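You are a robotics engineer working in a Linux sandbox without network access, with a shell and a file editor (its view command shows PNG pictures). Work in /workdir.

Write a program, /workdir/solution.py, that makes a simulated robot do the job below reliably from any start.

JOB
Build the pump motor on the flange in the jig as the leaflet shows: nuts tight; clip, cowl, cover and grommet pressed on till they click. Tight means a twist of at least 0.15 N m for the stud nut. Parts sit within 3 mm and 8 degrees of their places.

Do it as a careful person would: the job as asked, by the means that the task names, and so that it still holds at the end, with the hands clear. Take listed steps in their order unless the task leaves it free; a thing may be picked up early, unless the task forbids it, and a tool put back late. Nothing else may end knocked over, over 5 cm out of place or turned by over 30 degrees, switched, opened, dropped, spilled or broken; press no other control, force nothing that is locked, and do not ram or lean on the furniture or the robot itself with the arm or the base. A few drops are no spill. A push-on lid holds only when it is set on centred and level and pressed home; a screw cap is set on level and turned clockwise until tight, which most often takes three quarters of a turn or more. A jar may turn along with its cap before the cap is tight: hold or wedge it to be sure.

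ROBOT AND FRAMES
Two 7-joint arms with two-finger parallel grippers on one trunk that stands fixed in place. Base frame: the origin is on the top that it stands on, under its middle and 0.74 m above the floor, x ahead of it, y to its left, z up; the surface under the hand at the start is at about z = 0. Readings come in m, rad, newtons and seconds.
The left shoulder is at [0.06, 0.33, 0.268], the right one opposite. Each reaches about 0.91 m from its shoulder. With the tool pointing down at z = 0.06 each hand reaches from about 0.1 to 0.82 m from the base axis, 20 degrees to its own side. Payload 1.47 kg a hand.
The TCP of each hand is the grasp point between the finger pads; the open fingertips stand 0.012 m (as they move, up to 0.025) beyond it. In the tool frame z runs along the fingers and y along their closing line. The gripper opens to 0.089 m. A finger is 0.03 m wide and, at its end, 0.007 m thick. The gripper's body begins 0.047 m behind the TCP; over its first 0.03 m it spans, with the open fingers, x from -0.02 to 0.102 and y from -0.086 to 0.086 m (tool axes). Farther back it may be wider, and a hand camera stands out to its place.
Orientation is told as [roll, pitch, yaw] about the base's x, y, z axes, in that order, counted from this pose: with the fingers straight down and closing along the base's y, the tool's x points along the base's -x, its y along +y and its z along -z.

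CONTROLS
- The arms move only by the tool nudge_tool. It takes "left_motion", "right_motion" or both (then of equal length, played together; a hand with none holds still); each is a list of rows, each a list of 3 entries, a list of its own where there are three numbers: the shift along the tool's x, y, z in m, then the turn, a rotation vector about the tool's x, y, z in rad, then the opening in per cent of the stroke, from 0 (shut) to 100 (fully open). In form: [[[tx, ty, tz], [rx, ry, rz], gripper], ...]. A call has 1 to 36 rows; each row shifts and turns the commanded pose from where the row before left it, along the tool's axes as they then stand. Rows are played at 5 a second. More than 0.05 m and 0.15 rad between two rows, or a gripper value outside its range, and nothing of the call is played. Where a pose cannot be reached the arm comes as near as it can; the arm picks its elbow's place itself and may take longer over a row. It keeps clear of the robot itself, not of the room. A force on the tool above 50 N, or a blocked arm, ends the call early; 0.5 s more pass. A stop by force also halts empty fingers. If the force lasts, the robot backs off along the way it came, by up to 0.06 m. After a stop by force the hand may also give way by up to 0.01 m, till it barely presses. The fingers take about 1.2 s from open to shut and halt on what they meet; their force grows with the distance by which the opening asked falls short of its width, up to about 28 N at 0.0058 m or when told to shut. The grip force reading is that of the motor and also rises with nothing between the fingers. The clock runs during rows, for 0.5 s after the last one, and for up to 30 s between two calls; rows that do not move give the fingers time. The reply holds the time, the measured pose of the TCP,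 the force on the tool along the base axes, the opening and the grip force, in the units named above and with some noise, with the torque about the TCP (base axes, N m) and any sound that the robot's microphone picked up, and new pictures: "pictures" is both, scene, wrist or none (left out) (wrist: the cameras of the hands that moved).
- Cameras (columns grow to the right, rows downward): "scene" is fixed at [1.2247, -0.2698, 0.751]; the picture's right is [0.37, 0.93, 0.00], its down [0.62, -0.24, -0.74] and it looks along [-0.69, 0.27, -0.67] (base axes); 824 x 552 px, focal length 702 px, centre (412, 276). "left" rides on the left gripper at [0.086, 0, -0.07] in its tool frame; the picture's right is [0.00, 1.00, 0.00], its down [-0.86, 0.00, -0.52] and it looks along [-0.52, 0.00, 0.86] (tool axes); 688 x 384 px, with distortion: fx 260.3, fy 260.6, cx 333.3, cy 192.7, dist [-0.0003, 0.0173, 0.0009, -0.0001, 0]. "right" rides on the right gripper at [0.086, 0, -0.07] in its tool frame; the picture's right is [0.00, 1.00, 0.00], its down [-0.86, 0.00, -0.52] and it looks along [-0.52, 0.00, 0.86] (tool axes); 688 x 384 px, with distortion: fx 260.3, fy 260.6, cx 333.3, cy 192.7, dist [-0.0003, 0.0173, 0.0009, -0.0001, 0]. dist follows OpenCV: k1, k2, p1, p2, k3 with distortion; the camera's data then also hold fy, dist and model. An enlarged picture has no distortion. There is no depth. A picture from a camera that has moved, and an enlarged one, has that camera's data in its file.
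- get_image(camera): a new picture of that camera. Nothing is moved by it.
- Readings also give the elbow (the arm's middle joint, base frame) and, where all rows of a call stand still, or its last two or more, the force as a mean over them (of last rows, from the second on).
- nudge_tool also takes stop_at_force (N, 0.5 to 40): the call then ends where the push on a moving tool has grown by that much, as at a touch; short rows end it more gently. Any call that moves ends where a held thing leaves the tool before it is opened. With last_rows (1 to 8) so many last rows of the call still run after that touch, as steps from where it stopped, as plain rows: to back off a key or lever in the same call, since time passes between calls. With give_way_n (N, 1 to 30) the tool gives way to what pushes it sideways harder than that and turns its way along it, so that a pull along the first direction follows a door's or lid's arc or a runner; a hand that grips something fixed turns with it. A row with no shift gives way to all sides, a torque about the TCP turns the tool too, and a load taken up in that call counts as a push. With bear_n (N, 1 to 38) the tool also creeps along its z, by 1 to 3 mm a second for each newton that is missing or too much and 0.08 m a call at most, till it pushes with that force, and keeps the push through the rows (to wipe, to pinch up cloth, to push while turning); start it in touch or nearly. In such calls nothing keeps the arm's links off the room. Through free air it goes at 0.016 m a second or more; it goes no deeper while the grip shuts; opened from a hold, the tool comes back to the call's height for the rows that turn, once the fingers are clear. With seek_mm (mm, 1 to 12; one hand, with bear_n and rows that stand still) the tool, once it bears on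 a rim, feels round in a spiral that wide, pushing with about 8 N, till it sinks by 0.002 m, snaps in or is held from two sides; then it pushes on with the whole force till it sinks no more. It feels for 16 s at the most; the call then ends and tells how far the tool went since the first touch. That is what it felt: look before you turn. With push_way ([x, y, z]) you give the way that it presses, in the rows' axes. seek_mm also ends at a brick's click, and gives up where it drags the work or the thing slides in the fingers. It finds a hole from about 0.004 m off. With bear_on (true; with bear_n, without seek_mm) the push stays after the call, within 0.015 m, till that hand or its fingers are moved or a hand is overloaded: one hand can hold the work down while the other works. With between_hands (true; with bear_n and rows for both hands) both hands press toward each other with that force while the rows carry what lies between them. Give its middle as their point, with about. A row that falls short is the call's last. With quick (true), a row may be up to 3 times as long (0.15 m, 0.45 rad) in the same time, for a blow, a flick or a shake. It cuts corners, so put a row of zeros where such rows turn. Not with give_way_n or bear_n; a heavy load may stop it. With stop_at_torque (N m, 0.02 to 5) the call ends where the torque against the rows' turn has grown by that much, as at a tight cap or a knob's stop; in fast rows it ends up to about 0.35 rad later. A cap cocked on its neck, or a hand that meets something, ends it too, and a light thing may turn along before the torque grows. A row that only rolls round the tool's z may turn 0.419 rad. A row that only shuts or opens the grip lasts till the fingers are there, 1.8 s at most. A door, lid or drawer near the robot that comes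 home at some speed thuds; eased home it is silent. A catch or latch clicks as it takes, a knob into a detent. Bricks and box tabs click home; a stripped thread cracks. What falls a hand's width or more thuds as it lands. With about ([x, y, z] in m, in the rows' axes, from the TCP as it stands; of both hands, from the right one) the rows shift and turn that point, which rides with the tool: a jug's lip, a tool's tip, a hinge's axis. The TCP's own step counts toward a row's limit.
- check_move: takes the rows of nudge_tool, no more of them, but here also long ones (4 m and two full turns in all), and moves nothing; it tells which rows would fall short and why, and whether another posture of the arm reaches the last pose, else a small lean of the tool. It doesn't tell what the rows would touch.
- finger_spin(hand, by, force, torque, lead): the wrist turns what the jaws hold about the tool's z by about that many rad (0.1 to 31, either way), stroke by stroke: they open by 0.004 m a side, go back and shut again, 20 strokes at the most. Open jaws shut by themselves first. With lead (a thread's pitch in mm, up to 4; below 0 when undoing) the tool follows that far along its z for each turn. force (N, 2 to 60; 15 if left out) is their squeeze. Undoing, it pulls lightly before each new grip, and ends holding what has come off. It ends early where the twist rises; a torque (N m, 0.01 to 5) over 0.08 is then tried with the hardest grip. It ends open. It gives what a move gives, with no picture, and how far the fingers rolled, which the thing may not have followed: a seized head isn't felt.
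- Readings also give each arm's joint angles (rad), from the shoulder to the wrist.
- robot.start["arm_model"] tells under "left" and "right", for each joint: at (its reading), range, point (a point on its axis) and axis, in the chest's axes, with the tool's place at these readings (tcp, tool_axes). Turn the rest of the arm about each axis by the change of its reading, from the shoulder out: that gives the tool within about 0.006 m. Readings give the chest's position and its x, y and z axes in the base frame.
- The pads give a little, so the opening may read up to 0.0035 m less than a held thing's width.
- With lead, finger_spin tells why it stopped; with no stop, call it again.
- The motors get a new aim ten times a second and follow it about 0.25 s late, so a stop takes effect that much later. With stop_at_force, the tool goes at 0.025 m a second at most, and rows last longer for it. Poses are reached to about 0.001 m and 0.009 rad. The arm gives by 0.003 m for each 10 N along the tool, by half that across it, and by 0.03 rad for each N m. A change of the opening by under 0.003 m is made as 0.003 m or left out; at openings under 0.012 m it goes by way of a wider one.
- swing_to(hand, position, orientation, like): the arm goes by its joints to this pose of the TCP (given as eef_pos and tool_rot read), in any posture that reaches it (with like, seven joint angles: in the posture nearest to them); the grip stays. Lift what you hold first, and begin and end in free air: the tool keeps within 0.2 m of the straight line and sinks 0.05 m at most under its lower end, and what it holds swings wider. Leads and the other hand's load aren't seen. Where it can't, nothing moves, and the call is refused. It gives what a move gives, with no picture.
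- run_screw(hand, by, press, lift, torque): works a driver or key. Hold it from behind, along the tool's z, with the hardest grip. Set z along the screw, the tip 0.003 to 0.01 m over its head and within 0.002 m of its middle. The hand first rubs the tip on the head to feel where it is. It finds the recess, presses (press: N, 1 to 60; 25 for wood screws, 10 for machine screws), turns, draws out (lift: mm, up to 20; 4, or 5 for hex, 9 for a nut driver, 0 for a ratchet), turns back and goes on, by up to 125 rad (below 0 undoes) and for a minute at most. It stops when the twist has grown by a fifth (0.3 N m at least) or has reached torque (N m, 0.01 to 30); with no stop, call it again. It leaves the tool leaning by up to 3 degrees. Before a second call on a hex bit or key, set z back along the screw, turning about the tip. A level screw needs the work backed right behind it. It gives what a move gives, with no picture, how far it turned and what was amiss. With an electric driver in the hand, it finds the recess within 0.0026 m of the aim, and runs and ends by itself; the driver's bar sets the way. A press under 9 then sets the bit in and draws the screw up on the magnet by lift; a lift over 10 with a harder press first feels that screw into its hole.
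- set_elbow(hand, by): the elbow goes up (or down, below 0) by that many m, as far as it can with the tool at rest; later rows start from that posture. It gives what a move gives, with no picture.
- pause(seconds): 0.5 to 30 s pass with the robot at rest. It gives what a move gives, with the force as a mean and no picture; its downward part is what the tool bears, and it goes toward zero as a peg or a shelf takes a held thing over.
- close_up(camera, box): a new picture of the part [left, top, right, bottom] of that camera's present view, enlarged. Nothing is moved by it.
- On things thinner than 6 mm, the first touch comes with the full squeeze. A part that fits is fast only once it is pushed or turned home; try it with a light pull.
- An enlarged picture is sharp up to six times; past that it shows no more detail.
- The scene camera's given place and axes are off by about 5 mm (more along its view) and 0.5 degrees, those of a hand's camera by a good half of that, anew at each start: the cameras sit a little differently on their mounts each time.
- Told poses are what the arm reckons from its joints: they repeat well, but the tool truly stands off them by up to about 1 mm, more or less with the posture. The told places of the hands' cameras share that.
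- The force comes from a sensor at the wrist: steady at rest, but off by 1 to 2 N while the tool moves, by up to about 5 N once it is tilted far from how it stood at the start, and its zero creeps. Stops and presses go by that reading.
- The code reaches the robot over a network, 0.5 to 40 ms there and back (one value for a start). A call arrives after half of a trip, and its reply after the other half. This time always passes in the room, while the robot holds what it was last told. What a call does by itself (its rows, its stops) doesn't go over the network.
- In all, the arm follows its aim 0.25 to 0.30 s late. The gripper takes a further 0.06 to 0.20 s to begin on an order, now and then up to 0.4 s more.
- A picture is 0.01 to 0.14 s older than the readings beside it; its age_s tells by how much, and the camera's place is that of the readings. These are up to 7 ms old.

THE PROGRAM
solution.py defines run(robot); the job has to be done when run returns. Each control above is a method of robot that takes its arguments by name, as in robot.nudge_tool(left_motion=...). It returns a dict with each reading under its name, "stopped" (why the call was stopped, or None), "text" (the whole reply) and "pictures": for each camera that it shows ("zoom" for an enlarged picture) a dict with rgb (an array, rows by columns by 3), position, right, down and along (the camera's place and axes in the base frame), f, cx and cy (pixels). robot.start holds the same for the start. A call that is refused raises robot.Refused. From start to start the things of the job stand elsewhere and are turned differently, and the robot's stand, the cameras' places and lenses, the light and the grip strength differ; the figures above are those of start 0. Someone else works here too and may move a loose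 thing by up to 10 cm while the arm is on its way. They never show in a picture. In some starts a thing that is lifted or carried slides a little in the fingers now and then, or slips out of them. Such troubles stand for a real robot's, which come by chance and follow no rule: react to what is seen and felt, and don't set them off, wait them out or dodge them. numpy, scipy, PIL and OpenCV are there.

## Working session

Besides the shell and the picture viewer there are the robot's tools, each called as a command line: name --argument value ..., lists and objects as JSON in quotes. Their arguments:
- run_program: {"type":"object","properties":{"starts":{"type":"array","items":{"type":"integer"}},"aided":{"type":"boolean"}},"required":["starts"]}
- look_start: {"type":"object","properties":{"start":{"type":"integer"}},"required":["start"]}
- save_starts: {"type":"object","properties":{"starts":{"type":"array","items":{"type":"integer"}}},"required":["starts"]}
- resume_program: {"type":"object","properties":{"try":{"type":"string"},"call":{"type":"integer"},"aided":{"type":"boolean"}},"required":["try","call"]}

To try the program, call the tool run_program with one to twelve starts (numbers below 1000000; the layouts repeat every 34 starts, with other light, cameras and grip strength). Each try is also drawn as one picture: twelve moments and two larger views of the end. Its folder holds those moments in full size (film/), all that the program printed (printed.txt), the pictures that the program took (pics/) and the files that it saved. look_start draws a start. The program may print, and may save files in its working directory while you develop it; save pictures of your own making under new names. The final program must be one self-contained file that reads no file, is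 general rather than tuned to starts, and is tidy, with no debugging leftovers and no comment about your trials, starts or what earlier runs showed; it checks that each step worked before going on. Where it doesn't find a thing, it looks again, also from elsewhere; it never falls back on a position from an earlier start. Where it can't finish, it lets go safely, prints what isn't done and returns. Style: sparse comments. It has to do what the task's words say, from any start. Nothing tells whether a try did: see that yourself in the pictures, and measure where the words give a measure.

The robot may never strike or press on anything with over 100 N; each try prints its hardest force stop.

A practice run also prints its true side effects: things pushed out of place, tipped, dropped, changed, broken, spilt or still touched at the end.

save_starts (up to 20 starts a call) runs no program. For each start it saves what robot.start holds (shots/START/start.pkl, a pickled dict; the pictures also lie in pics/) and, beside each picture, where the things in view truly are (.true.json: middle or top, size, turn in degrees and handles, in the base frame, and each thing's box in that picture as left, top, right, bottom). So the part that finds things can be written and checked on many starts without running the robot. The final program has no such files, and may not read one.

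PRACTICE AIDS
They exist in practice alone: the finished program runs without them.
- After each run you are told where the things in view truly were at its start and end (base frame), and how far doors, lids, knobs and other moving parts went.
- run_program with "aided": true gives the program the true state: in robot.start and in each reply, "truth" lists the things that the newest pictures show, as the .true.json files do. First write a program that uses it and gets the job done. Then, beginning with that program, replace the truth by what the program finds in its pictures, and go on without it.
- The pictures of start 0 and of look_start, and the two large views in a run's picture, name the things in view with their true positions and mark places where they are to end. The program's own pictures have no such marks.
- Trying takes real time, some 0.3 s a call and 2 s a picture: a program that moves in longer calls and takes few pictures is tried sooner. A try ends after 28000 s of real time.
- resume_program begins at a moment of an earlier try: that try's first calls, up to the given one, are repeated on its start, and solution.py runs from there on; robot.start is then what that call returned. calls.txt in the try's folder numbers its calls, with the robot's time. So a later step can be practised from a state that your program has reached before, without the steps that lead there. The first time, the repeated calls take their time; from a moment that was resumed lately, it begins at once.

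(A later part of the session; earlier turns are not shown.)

```bash
cd /workdir && ls && wc -l src/*.py solution.py && ls runs | tail -20
```

```text
dev
pics
runs
shots
solution.py
src
start0
    18 src/05_dev.py
   235 src/10_geom.py
   157 src/20_shapes.py
   134 src/30_arm.py
   299 src/40_views.py
   102 src/45_edges.py
    75 src/47_lying.py
   279 src/50_hand.py
   317 src/60_cell.py
   205 src/70_grips.py
   524 src/80_job.py
    23 src/90_run.py
  2390 solution.py
  4758 total
028_start7
029_start0
029_start12
029_start14
029_start5
029_start7
029_start8
030_start1
030_start3
030_start8
031_start1
031_start12
031_start14
031_start2
031_start5
031_start6
031_start7
031_start9
032_start12
033_start12
```

```bash
cd /workdir && cat src/80_job.py
```

```text
# ---------------------------------------------------------------- handling parts

WEIGHTS = {"stator": 6.6, "rotor": 3.3, "shield": 1.4}


class Handler:
    """Takes parts up, keeps an eye on them and sets them down."""

    def __init__(self, cell):
        self.cell, self.taken = cell, None

    def approach(self, reach, part):
        """Brings the open fingers round the part, looking at it twice on the way."""
        cell, hand = self.cell, reach.hand
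        for search, sure in ((0.007, 0.85 * SURE), (0.003, 0.55 * SURE)):
            if not cell.confirm(hand, part, search, sure):
                raise Trouble(f"the {part.name} is not where it was")
            pose = part.pose @ reach.hold
            hand.move(shifted(pose, (part.top + 0.008 - lowest([pose], reach.opening)[0]) * UP))
        hand.move(pose, stop_at_force=8)

    def take(self, reach, part):
        cell, hand, grip = self.cell, reach.hand, reach.grip
        cell.activate(hand, part.place)
        hand.grip(min(reach.opening, hand.asked))
        hand.travel(reach.joints)
        hand.grip(reach.opening)
        try:
            self.approach(reach, part)
            hand.zero()
            hand.grip(grip.shut * MM)
            if not max(grip.width - 4, grip.shut + 0.5) < hand.opening / MM < grip.width + 2.5:
                raise Trouble(f"the fingers missed the {part.name}")
        except Trouble:
            hand.failed.append(reach.pose)
            cell.forget(part)
            hand.grip(reach.opening)
            raise
        hand.held, hand.hold, hand.width = part, inverse(hand.pose) @ part.pose, hand.opening
        self.taken = replace(reach, pose=hand.pose)
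        self.measure(hand, [part.pose], freedom(1, 0.1, 0.01, 2) if part.stands else freedom(1.5, 1, 4, 4))
        self.lift(hand)
        self.regard(hand)
        self.withdraw(hand)

    def lift(self, hand):
        """Lifts the part a little; one that lies on the work is left there if it pulls the work along."""
        part = hand.held
        if part.bottom < 0.004:
            hand.rise(0.012, 0.003)
            return hand.rise(0.008)
        for _ in range(4):
            hand.rise(0.005, 0.003)
            if -hand.load[2] > WEIGHTS.get(part.name, 0.5) + 2.5:
                hand.move(self.taken.pose, step=0.003)
                self.let_go(hand, self.taken.opening)
                raise Trouble(f"the {part.name} is stuck")

    def measure(self, hand, poses, leeway):
        """Sees how the part sits in the hand; the first of the poses is left only for a clearly better one."""
        part, things = hand.held, self.cell.standing()
        view, trials = self.cell.look_at(hand, part, 0.008), [Thing(part.name, pose) for pose in poses]
        support, seen = fit(trials[0], [view], leeway, 0.003, things), trials[0]
        if support < 0.62:
            scores = [support] + [fit(trial, [view], leeway, 0.003, things) - 0.08 for trial in trials[1:]]
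            support, seen = max(scores), trials[np.argmax(scores)]
        note("held", view, seen, support, things)  # DEV
        say("  held", part.name, round(support, 2), trials.index(seen), (seen.place - part.place) @ hand.pose[:3, :3] / MM, np.degrees(turn_vector(seen.pose[:3, :3] @ part.pose[:3, :3].T) @ hand.pose[:3, :3]))  # DEV
        if support > 0.42:
            part.pose, hand.hold = seen.pose, inverse(hand.pose) @ seen.pose

    def regard(self, hand):
        """Measures whether the lifted part has slid or swung in the fingers, and objects if it has gone too far."""
        part, pads = hand.held, frame((0, 0, fingertip(hand.width) - 0.004))
        slid = [shifted(part.pose, -slide * UP) for slide in (0, 0.003, 0.006, 0.009, 0.012)]
        swung = [hand.pose @ pads @ frame(axes=turn((0, angle, 0))) @ inverse(pads) @ hand.hold
                 for angle in np.outer((0.1, 0.2, 0.35, 0.5), (1, -1)).ravel()]
        self.measure(hand, slid + swung, freedom(0.35 + 20 * norm(hand.hold[:3, 3] - pads[:3, 3]), 1, 1.2, 1))
        off = inverse(pads) @ hand.hold @ self.taken.hold @ pads
        say("  slide", norm(off[:3, 3]) / MM, "swing", np.degrees(lean_of(self.taken.hold @ hand.hold)))  # DEV
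        if norm(off[:3, 3]) > 0.006 or lean_of(self.taken.hold @ hand.hold) > 0.09:
            raise Trouble(f"the {part.name} has shifted in the fingers")

    def let_go(self, hand, opening):
        part, hand.held = hand.held, None
        hand.play([hand.aim] * 2, min(hand.width + RELEASE, opening))
        if opening > hand.asked + 0.003:
            hand.grip(opening)
        hand.rise(max(part.top + 0.008 - lowest([hand.pose], opening)[0], 0.003), 0.012)

    def withdraw(self, hand):
        """Rises straight up, clear of all that stands near."""
        near = [thing.top for thing in self.cell.standing()
                if norm((thing.middle - hand.pose[:3, 3])[:2]) < min(thing.shape.radius, 0.06) + 0.03]
        bottom = min(lowest([hand.pose], hand.opening)[0], hand.held.bottom if hand.held else 1)
        rise = max([self.cell.clutter, *near]) + 0.018 - bottom
        if rise > 0.003:
            hand.rise(rise, 0.015)

    def set_down(self, hand):
        """Puts the held part on a free spot, as upright as can be, or else back where it was."""
        cell, part = self.cell, hand.held
        reach = rest_option(cell, hand, part, self.taken.grip, inverse(hand.hold)) or self.taken
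        say("set down", part.name, reach.pose[:3, 3] / MM, "lean", np.degrees(lean_of(reach.pose @ hand.hold)), "back" if reach is self.taken else "", loud=True)  # DEV
        hand.travel(reach.joints)
        hand.move(shifted(reach.pose, 0.022 * UP), step=0.02)
        if hand.touch(reach.pose, 4, 0.003) and hand.pose[2, 3] > reach.pose[2, 3] + 0.002:
            hand.press(7, reach.pose[2, 3] + 0.001)
            hand.ease()
        self.let_go(hand, reach.opening)
        if lean_of(part.pose) < 0.5 and part.bottom < 0.005:
            part.pose = level(*part.place[:2], 0, yaw_of(part.pose))
        else:
            cell.forget(part)
        self.withdraw(hand)

    def shift(self, part):
        """Stands a part where a hand can take it to the jig, or else takes a neighbour out of its way."""
        cell = self.cell
        others = [other for other in cell.loose if other is not part and other.name in GRIPS]
        for each in [part, *sorted((other for other in others if other.distance(part.middle[None])[0] < 0.07),
                                   key=lambda other: norm(other.middle - part.middle))]:
            if reach := shift_option(cell, each):
                say("shift", each.name, reach.hand.side, "tilt", np.degrees(np.pi - lean_of(reach.pose)), reach.grip.width, reach.grip.tip, loud=True)  # DEV
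                self.take(reach, each)
                return self.set_down(reach.hand)
        cell.forget(part)
        cell.forgive()
        raise Trouble(f"no hand can get at the {part.name}")

    def clear_hand(self):
        """Leaves the working hand empty and in free air."""
        hand = self.cell.active
        hand.ease()
        self.withdraw(hand)
        if hand.held:
            self.set_down(hand)


# ---------------------------------------------------------------- the job

PITCH = 1.0
THREAD = 5.9
TIGHT = 0.25
FIRM = 42


@dataclass
class Step:
    """Heights of the part's foot in mm: on its seat, where it meets its mate, and where it can no longer go astray."""
    label: str
    seat: float
    entry: float
    snug: float
    on: str = "jig"
    at: tuple = (0, 0)
    clicks: bool = False
    tight: bool = True
    drop: int = 0
    span: float = 0
    push: float = 12

    @property
    def name(self):
        return self.label.split()[-1]

    @property
    def turns(self):
        """The turns about its own axis that leave the part as it was."""
        return np.arange(0, 6.28, PERIODS[self.name]) if self.name in PERIODS else ALL_ROUND


STEPS = [
    Step("lower bearing", 42, 46, 46.6, drop=3),
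    Step("stator", 42, 99.5, 44, span=55, push=5),
    Step("rotor", 12, 102, 40, "stator"),
    Step("upper bearing", 96, 144, 141.5, "rotor", drop=5, span=12.5),
    Step("spacer", 104, 144, 141.5, "rotor", drop=2, span=12.5),
    Step("shield", 96, 144, 103, span=20),
    Step("first nut", 108, 123.5, 121, at=STUDS[0], tight=False, push=5),
    Step("second nut", 108, 123.5, 121, at=STUDS[1], push=5),
    # Tightened alone, the first nut would lever the shield up.
    Step("tightening of the first nut", 108, 123.5, 121, at=STUDS[0], push=5),
    Step("third nut", 108, 123.5, 121, at=STUDS[2], push=5),
    Step("seal", 116, 144, 141.5, "rotor", drop=1, span=12.5),
    Step("fan", 124, 144, 141.5, "rotor", drop=1, span=12.5),
    Step("clip", 136.7, 144, 141.5, "rotor", clicks=True),
    Step("cowl", 108, 149, 112, clicks=True),
    Step("connector", 62.2, 90, 87.5, "stator", (12.1, BOX_Y), drop=14),
    Step("capacitor", 63.3, 90, 87.5, "stator", (-9.4, BOX_Y), drop=14),
    Step("cover", 86, 90, 88.8, "stator", (0, BOX_Y), clicks=True),
    Step("grommet", 106, 111, 109.3, "cover", (0, BOX_Y), clicks=True),
]


class Builder(Handler):
    def __init__(self, cell):
        super().__init__(cell)
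        self.done, self.began, self.tries = [], 0, 0

    def seat(self, step, height=None):
        return self.cell.jig.pose @ level(*np.array([*step.at, step.seat if height is None else height]) * MM)

    def height(self, part):
        return (part.place[2] - self.cell.jig.place[2]) / MM

    def mate(self, step):
        return next(thing for thing in [*self.cell.built, self.cell.jig] if thing.name == step.on)

    def mouth(self, step):
        """Where the part meets its mate, in the mate's frame."""
        mate = self.mate(step)
        return np.array([*(step.at if mate.name in ("jig", "stator") else (0, 0)), step.entry - self.height(mate)]) * MM

    def in_way(self, step, part):
        """Whether the part is on its seat or needs only a push to get there."""
        off = inverse(self.seat(step)) @ part.pose
        straight = lean_of(off) < 0.2 and (part.name not in PERIODS or abs(wrap(yaw_of(off), PERIODS[part.name])) < 0.1)
        highest = np.clip(step.entry - 1, step.snug, step.snug + 3)
        return straight and norm(off[:2, 3]) < 0.0025 and step.seat - 3 < self.height(part) < highest

    # ------------------------------------------------------------ planning

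    def seat_options(self, hand, step, part, holds, opening, drops):
        """Ways to come straight down to these poses in the frame of the seated part."""
        cell = self.cell
        things = cell.everything(part)
        least = max(step.entry * MM, *(thing.top for thing in [cell.jig, *cell.built])) + 0.022 - step.seat * MM
        poses = [self.seat(step) @ hold for hold in holds]
        rises, joints, ease = approaches(hand, poses, opening, least + np.array([0, 0.015, 0.03]))
        options = []
        for i in np.nonzero(np.isfinite(rises))[0]:
            lifted = [shifted(poses[i], drop * MM * UP) for drop in range(drops + 1)]
            frees = clearance(lifted, opening, things)
            drop = np.argmax(frees > 0.0006)
            free = clearance([shifted(lifted[drop], 0.004 * UP)], opening, things, rises[i] - 0.004)[0]
            if min(frees[drop], free) > 0.0006:
                target = self.seat(step, min(step.entry, step.seat + 50) + 6)[:3, 3]
                seen = in_sight(hand, [shifted(poses[i], (step.entry - step.seat + 22) * MM * UP)], target, things)[0]
                merit = min(free, 0.006) / 0.002 + 4 * ease[i] + 2 * seen - 0.4 * drop
                options.append(Reach(hand, holds[i], None, opening, poses[i], rises[i], joints[i], merit))
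        return options

    def place_option(self, hand, step, part, grip, hold):
        holds = [level(yaw=yaw) @ hold for yaw in step.turns]
        options = self.seat_options(hand, step, part, holds, grip.width * MM + RELEASE, step.drop)
        for option in options:
            option.merit -= 0.2 * np.abs(option.joints - hand.joints).max()
        return best(options)

    def plans(self, hand, step, part, grip, tilt):
        """Ways to take the part that also let the same hand put it in."""
        places, period = {}, PERIODS.get(part.name, np.pi / 12)
        for option in pick_options(self.cell, hand, part, grip, upright_holds(grip, tilt)):
            side = round(wrap(heading(option.hold[:2, 1]) + 0.01, period), 2)
            if side not in places:
                places[side] = self.place_option(hand, step, part, grip, option.hold)
            if places[side]:
                option.merit += places[side].merit + 1.5 * (hand is self.cell.active) - 0.1 * np.abs(option.joints - hand.joints).max()
                yield option

    def plan(self, step, part):
        for tilt in TILTS[:4]:
            plans = []
            for hand in self.cell.ready():
                with self.cell.other_parked(hand, part.place):
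                    plans += [plan for grip in GRIPS[part.name] if grip.merit >= 0 for plan in self.plans(hand, step, part, grip, tilt)]
            if plans:
                return best(plans)
        return None

    # ------------------------------------------------------------ putting a part in

    def bring(self, reach, hover):
        """Carries the part low to beside the work, and only there lifts it over."""
        hand, over, centre = reach.hand, shifted(reach.pose, reach.rise * UP), self.cell.jig.place * (1, 1, 0)
        climb, sides = over[2, 3] - hand.pose[2, 3], heading(hand.pose[:3, 3] - centre) + np.array([0, 0.6, -0.6, 1.2, -1.2])
        for side, out in grid(sides, (0.14, 0.18)) if climb > 0.03 else []:
            corner = frame(centre + (out * np.cos(side), out * np.sin(side), over[2, 3]), over[:3, :3])
            stop = shifted(corner, -climb * UP)
            joints, good = hand.arm.solve(np.array([stop, *line(stop, corner), *line(corner, over)]), reach.joints)
            smooth = good.all() and hand.arm.slack(joints).min() > 0.25 and np.abs(np.diff(joints, axis=0)).max() < 0.5
            if smooth and hand.room(joints).min() > 0.012:
                hand.travel(joints[0])
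                return hand.move(corner, over, over, hover, step=0.025)
        hand.travel(reach.joints)
        return hand.move(hover, step=0.02)

    def sight(self, hand, step):
        """Measures the work and the held part from the posture in which they are to meet."""
        cell, mate, mouth = self.cell, self.mate(step), self.mouth(step)
        view, jig = cell.look(hand, cell.jig.place + 0.06 * UP, 0.075), Thing("jig", cell.jig.pose)
        support = fit(jig, [view], freedom(1, 0.7, 0.01, 0.3), 0.002, [*cell.standing(cell.jig), hand.held])
        note("jig", view, jig, support, [*cell.standing(cell.jig), hand.held])  # DEV
        say("  jig", support, (jig.place - cell.jig.place) / MM, np.degrees(wrap(yaw_of(jig.pose) - yaw_of(cell.jig.pose))))  # DEV
        if support > 0.5:
            change = jig.pose @ inverse(cell.jig.pose)
            for thing in [cell.jig, *cell.built]:
                thing.pose = change @ thing.pose
        if mate is not cell.jig:
            trial, screens, slim = Thing(mate.name, mate.pose), [*cell.standing(mate), hand.held], mate.name == "rotor"
            view = cell.look(hand, carry(mate.pose, mouth - 0.007 * UP), 0.02 if slim else 0.04)
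            if (shown_edges(view, trial, screens)[0][:, 2] > mouth[2] - 0.002).sum() > 14:
                support = fit(trial, [view], freedom(0.4, 0.2, 1 if slim else 0.05, 0.8), 0.003, screens)
                mate.pose = trial.pose if support > 0.45 else mate.pose
                note("mate", view, trial, support, screens)  # DEV
                say("  mate", mate.name, support, carry(inverse(cell.jig.pose) @ mate.pose, [(0, 0, 0), mouth]).ravel() / MM, np.degrees(yaw_of(inverse(cell.jig.pose) @ mate.pose)))  # DEV
        self.regard(hand)

    def line_up(self, step, height):
        """The part's pose at this height, in line with its mate as that truly stands."""
        mate, pose = self.mate(step), self.seat(step, height)
        off = (carry(mate.pose, self.mouth(step)) - pose[:3, 3]) * (1, 1, 0)
        share = np.clip((height - 50) / (step.entry - 50), 0, 1) if "rotor" in (mate.name, step.name) else 1
        return shifted(pose, off * share) @ level(yaw=yaw_of(inverse(pose) @ mate.pose) if mate.name == "stator" else 0)

    def lower(self, hand, step, spin):
        """Feels for the way in and eases the part down, as far as the fingers have room."""
        cell, part, height = self.cell, hand.held, step.entry
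        for attempt in range(9):
            spread, twist = 0.0009 * np.ceil((attempt - 1) / 4), 0.012 * (attempt > 0) * (-1) ** attempt * (part.name in PERIODS)
            probe = level(spread * np.cos(1.7 * attempt), spread * np.sin(1.7 * attempt), 0, twist) @ spin @ inverse(hand.hold)
            heights = step.seat + np.arange(step.drop + 5)
            poses = [self.line_up(step, each) @ probe for each in heights]
            free = clearance(poses, hand.width + RELEASE, cell.standing()) > 0.0003
            lowest_free = np.argmax(free) if free.any() else step.drop
            hand.move(self.line_up(step, min(height, step.entry) + 3) @ probe, step=0.01)
            if hand.touch(poses[lowest_free], 5) and self.height(part) > heights[lowest_free] + 1:
                hand.press(step.push, poses[lowest_free][2, 3] + 0.0007)
                hand.ease()
                if step.on == "stator" and step.at[1] and self.height(part) > step.entry - 1:
                    hand.seek(10)
            height = self.height(part)
            say("  lowered", attempt, carry(inverse(cell.jig.pose), part.place) / MM, "release", heights[lowest_free])  # DEV
            inside = height < step.entry - 2.5
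            if height < max(step.snug, heights[lowest_free] + 1.5) or cell.clicked(self.began) or inside and attempt > 1:
                return
            hand.rise(0.003)
            if not inside:
                self.regard(hand)
        raise Trouble(f"the {part.name} does not go in")

    def insert(self, hand, step):
        """Brings the held part onto its seat, or into the way to it, and lets it go."""
        cell, part = self.cell, hand.held
        reach = self.place_option(hand, replace(step, drop=step.drop + 2), part, self.taken.grip, inverse(hand.hold))
        if not reach:
            raise Trouble(f"the {part.name} cannot be put in as it is held")
        spin = reach.hold @ hand.hold
        say("insert", step.name, "camera", np.degrees(heading((inverse(cell.jig.pose) @ reach.pose)[:2, 0])), "merit", reach.merit)  # DEV
        self.bring(reach, self.line_up(step, step.entry + 22) @ reach.hold)
        self.sight(hand, step)
        try:
            self.lower(hand, step, spin)
            self.let_go(hand, reach.opening)
        except Trouble:
            if part not in cell.lost or not self.in_way(step, part):
                raise
            cell.loose.append(cell.lost.pop())
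        part.pose = self.line_up(step, self.height(part))

    # ------------------------------------------------------------ pressing and screwing

    def come_over(self, hand, step, part, opening, tip):
        """Stands the hand upright over the seat and tells its pose with the fingertips at that height on the seated part."""
        self.withdraw(hand)
        holds = [tool_pose((0, 0, tip + fingertip(opening)), yaw) for yaw in ALL_ROUND]
        options = self.seat_options(hand, step, part, holds, opening, 4)
        for option in options:
            option.merit -= 0.7 * np.abs(option.joints - hand.joints).max()
        reach = best(options)
        if not reach:
            self.cell.activate(hand.other if hand.other.calibrated else hand, part.place)
            raise Trouble(f"the {hand.side} hand cannot get over the {step.name}")
        hand.grip(opening)
        hand.travel(reach.joints)
        return shifted(reach.pose, (self.line_up(step, step.entry) - self.seat(step, step.entry))[:3, 3])

    def press_home(self, hand, step, part):
        """Presses the part down with the fingertips; tells whether it sits at its depth and, if it is to click, has clicked."""
        cell, again = self.cell, step in self.done
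        home = self.come_over(hand, step, part, step.span * MM, part.shape.height)
        highest = home[2, 3] + (max(self.height(part) - step.seat, 0) + 3.5) * MM
        hand.move(shifted(home, (highest + 0.003 - home[2, 3]) * UP), step=0.02)
        if not hand.touch(shifted(home, -0.008 * UP), 4) or not home[2, 3] - 0.003 < hand.pose[2, 3] < highest:
            say("  felt", step.name, (hand.pose[2, 3] - home[2, 3]) / MM + step.seat, loud=True)  # DEV
            return False
        touched = hand.pose[2, 3]  # DEV
        if step.clicks and not cell.clicked(self.began):
            for _ in range(1 + again):
                hand.press(FIRM, home[2, 3] - 0.004, steady=True)
        else:
            hand.press(FIRM, home[2, 3] + 0.001, steady=True)
            hand.press(min(hand.load[2] + 8, FIRM), home[2, 3] - 0.004, steady=True)
        over = (hand.pose[2, 3] - home[2, 3]) / MM
        say("  pressed", step.name, (touched - home[2, 3]) / MM + step.seat, "->", over + step.seat, "of", step.seat, "force", hand.load[2], cell.sounds[self.began:], loud=True)  # DEV
        hand.ease()
        part.pose = self.line_up(step, step.seat)
        return abs(over) < 2.2 and (not step.clicks or cell.clicked(self.began) or again or self.tries > 1 and over < 0.9)

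    def gauge(self, hand, step, part):
        """Sees how high a nut stands on its stud; the height counted from its turns is finer, and is kept if it agrees."""
        view = self.cell.look(hand, self.seat(step, step.seat + 12)[:3, 3], 0.028)
        trials = [Thing("nut", self.seat(step, height)) for height in np.arange(step.seat - 1, step.entry, 2)]
        scores = [fit(trial, [view], freedom(0.4, 2, 0.1, 0.01), 0, self.cell.standing(part)) for trial in trials]
        seen = trials[np.argmax(scores)]
        note("gauge", view, seen, max(scores), self.cell.standing(part))  # DEV
        say("  gauge", max(scores), carry(inverse(self.cell.jig.pose), seen.place) / MM, "was", self.height(part))  # DEV
        if max(scores) > 0.42 and abs(self.height(seen) - self.height(part)) > 1.9:
            part.pose = seen.pose

    def screw(self, hand, step, part):
        """Runs a nut down to just above the shield, or till it is tight; tells whether it got there."""
        home, tight = self.come_over(hand, step, part, 0.033, 0.009), False
        hand.move(shifted(home, 0.024 * UP), step=0.02)
        if abs(self.height(part) - step.seat - THREAD) < 1.9:
            part.pose = self.seat(step, step.seat + THREAD)
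        for _ in range(8):
            self.gauge(hand, step, part)
            left = self.height(part) - step.seat
            if tight and abs(left) < 2.6 or not step.tight and left < 1:
                return True
            hand.move(tool_pose(home[:3, 3] + max(left, 0) * MM * UP, heading(hand.pose[:2, 0])), stop_at_force=8)
            hand.grip(0)
            if hand.opening < 0.018:
                break
            rolled, tight = hand.spin(31 if step.tight else min(31, 2 * np.pi * (left - 0.7) / PITCH), TIGHT, PITCH)
            part.pose = self.seat(step, step.seat + max(left - PITCH * rolled / (2 * np.pi), 0))
            if hand.opening < 0.025:
                hand.grip(0.033)
        hand.grip(0.033)
        return False

    # ------------------------------------------------------------ working through the leaflet

    def find_again(self, step, part):
        """Looks for a lost part, first on its seat if it was near that."""
        heights = np.arange(step.seat, step.entry + 1, 3)
        hints = [self.seat(step, height) @ level(yaw=yaw) for height in heights for yaw in step.turns[:1 + (part.name in PERIODS)]]
        middle = carry(self.seat(step, heights[:8].mean()), part.shape.extent.mean(0))
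        near = part.name == step.name and norm((part.middle - middle)[:2]) < 0.09 and part.bottom > 0.004
        if not (near and self.cell.examine(part.name, middle, 0.03, hints)):
            self.cell.hunt(part.name, part.middle)

    def choose(self, step):
        """The part to go on with: one that is on the work comes first."""
        cell = self.cell
        while cell.lost:
            self.find_again(step, cell.lost.pop())
        for _ in range(2):
            if parts := [part for part in cell.loose if part.name == step.name]:
                return min(parts, key=lambda part: (not self.in_way(step, part), part.bottom < 0.004, not part.stands,
                                                    norm(part.place - cell.jig.place)))
            cell.hunt(step.name)
        return next((part for part in cell.loose if part.name == step.name), None)

    def advance(self, step, part):
        """Does what comes next for the part; tells whether the step is done."""
        cell, inside = self.cell, self.in_way(step, part)
        self.tries += inside
        if not inside or self.tries % 3 == 0 and not cell.clicked(self.began):
            reach = part.stands and self.plan(step, part)
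            if not reach:
                self.shift(part)
                return False
            say("take", step.name, reach.hand.side, "tilt", np.degrees(np.pi - lean_of(reach.pose)), reach.grip.width, reach.merit, reach.rise)  # DEV
            self.take(reach, part)
            self.insert(reach.hand, step)
            self.tries = 1
        if not (self.screw if step.name == "nut" else self.press_home)(cell.active, step, part):
            cell.forget(part)
            raise Trouble(f"the {step.name} is not home")
        cell.loose.remove(part)
        cell.built.append(part)
        return True

    def do(self, step):
        cell, trouble = self.cell, f"the {step.name} cannot be brought to the jig"
        self.began, self.tries = len(cell.sounds), 0
        cell.forgive()
        for part in [part for part in cell.built if part.name == step.name and self.in_way(step, part)]:
            cell.built.remove(part)
            cell.loose.append(part)
        for _ in range(14):
            try:
                self.clear_hand()
                part = self.choose(step)
                if not part:
                    trouble = f"the {step.name} is nowhere to be seen"
                    break
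                if self.advance(step, part):
                    return
            except (Trouble, cell.robot.Refused) as error:
                trouble = error
                say("TROUBLE", trouble, loud=True)  # DEV
        raise Trouble(trouble)

    def secure(self, heard):
        """After the sound of a catch coming undone, presses again on those that are still in reach."""
        for _ in range(3):
            if "pop" in self.cell.sounds[heard:]:
                heard = len(self.cell.sounds)
                for step in {step.at: step for step in self.done if step.clicks}.values():
                    self.do(step)

    def build(self):
        for step in STEPS[len(self.done):]:
            save_state(self)  # DEV
            heard = len(self.cell.sounds)
            self.do(step)
            self.done.append(step)
            self.secure(heard)

    def leave(self):
        """Lets go of what is held, on whatever is below if there is no better place, and takes the hands away."""
        cell, hand = self.cell, self.cell.active
        for _ in range(2):
            with suppress(Trouble, cell.robot.Refused):
                self.clear_hand()
        with suppress(Trouble, cell.robot.Refused):
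            if hand.held:
                hand.touch(shifted(hand.pose, -hand.held.bottom * UP), 4, 0.005)
                self.let_go(hand, hand.width + RELEASE)
            cell.park(hand, cell.jig.place)
```

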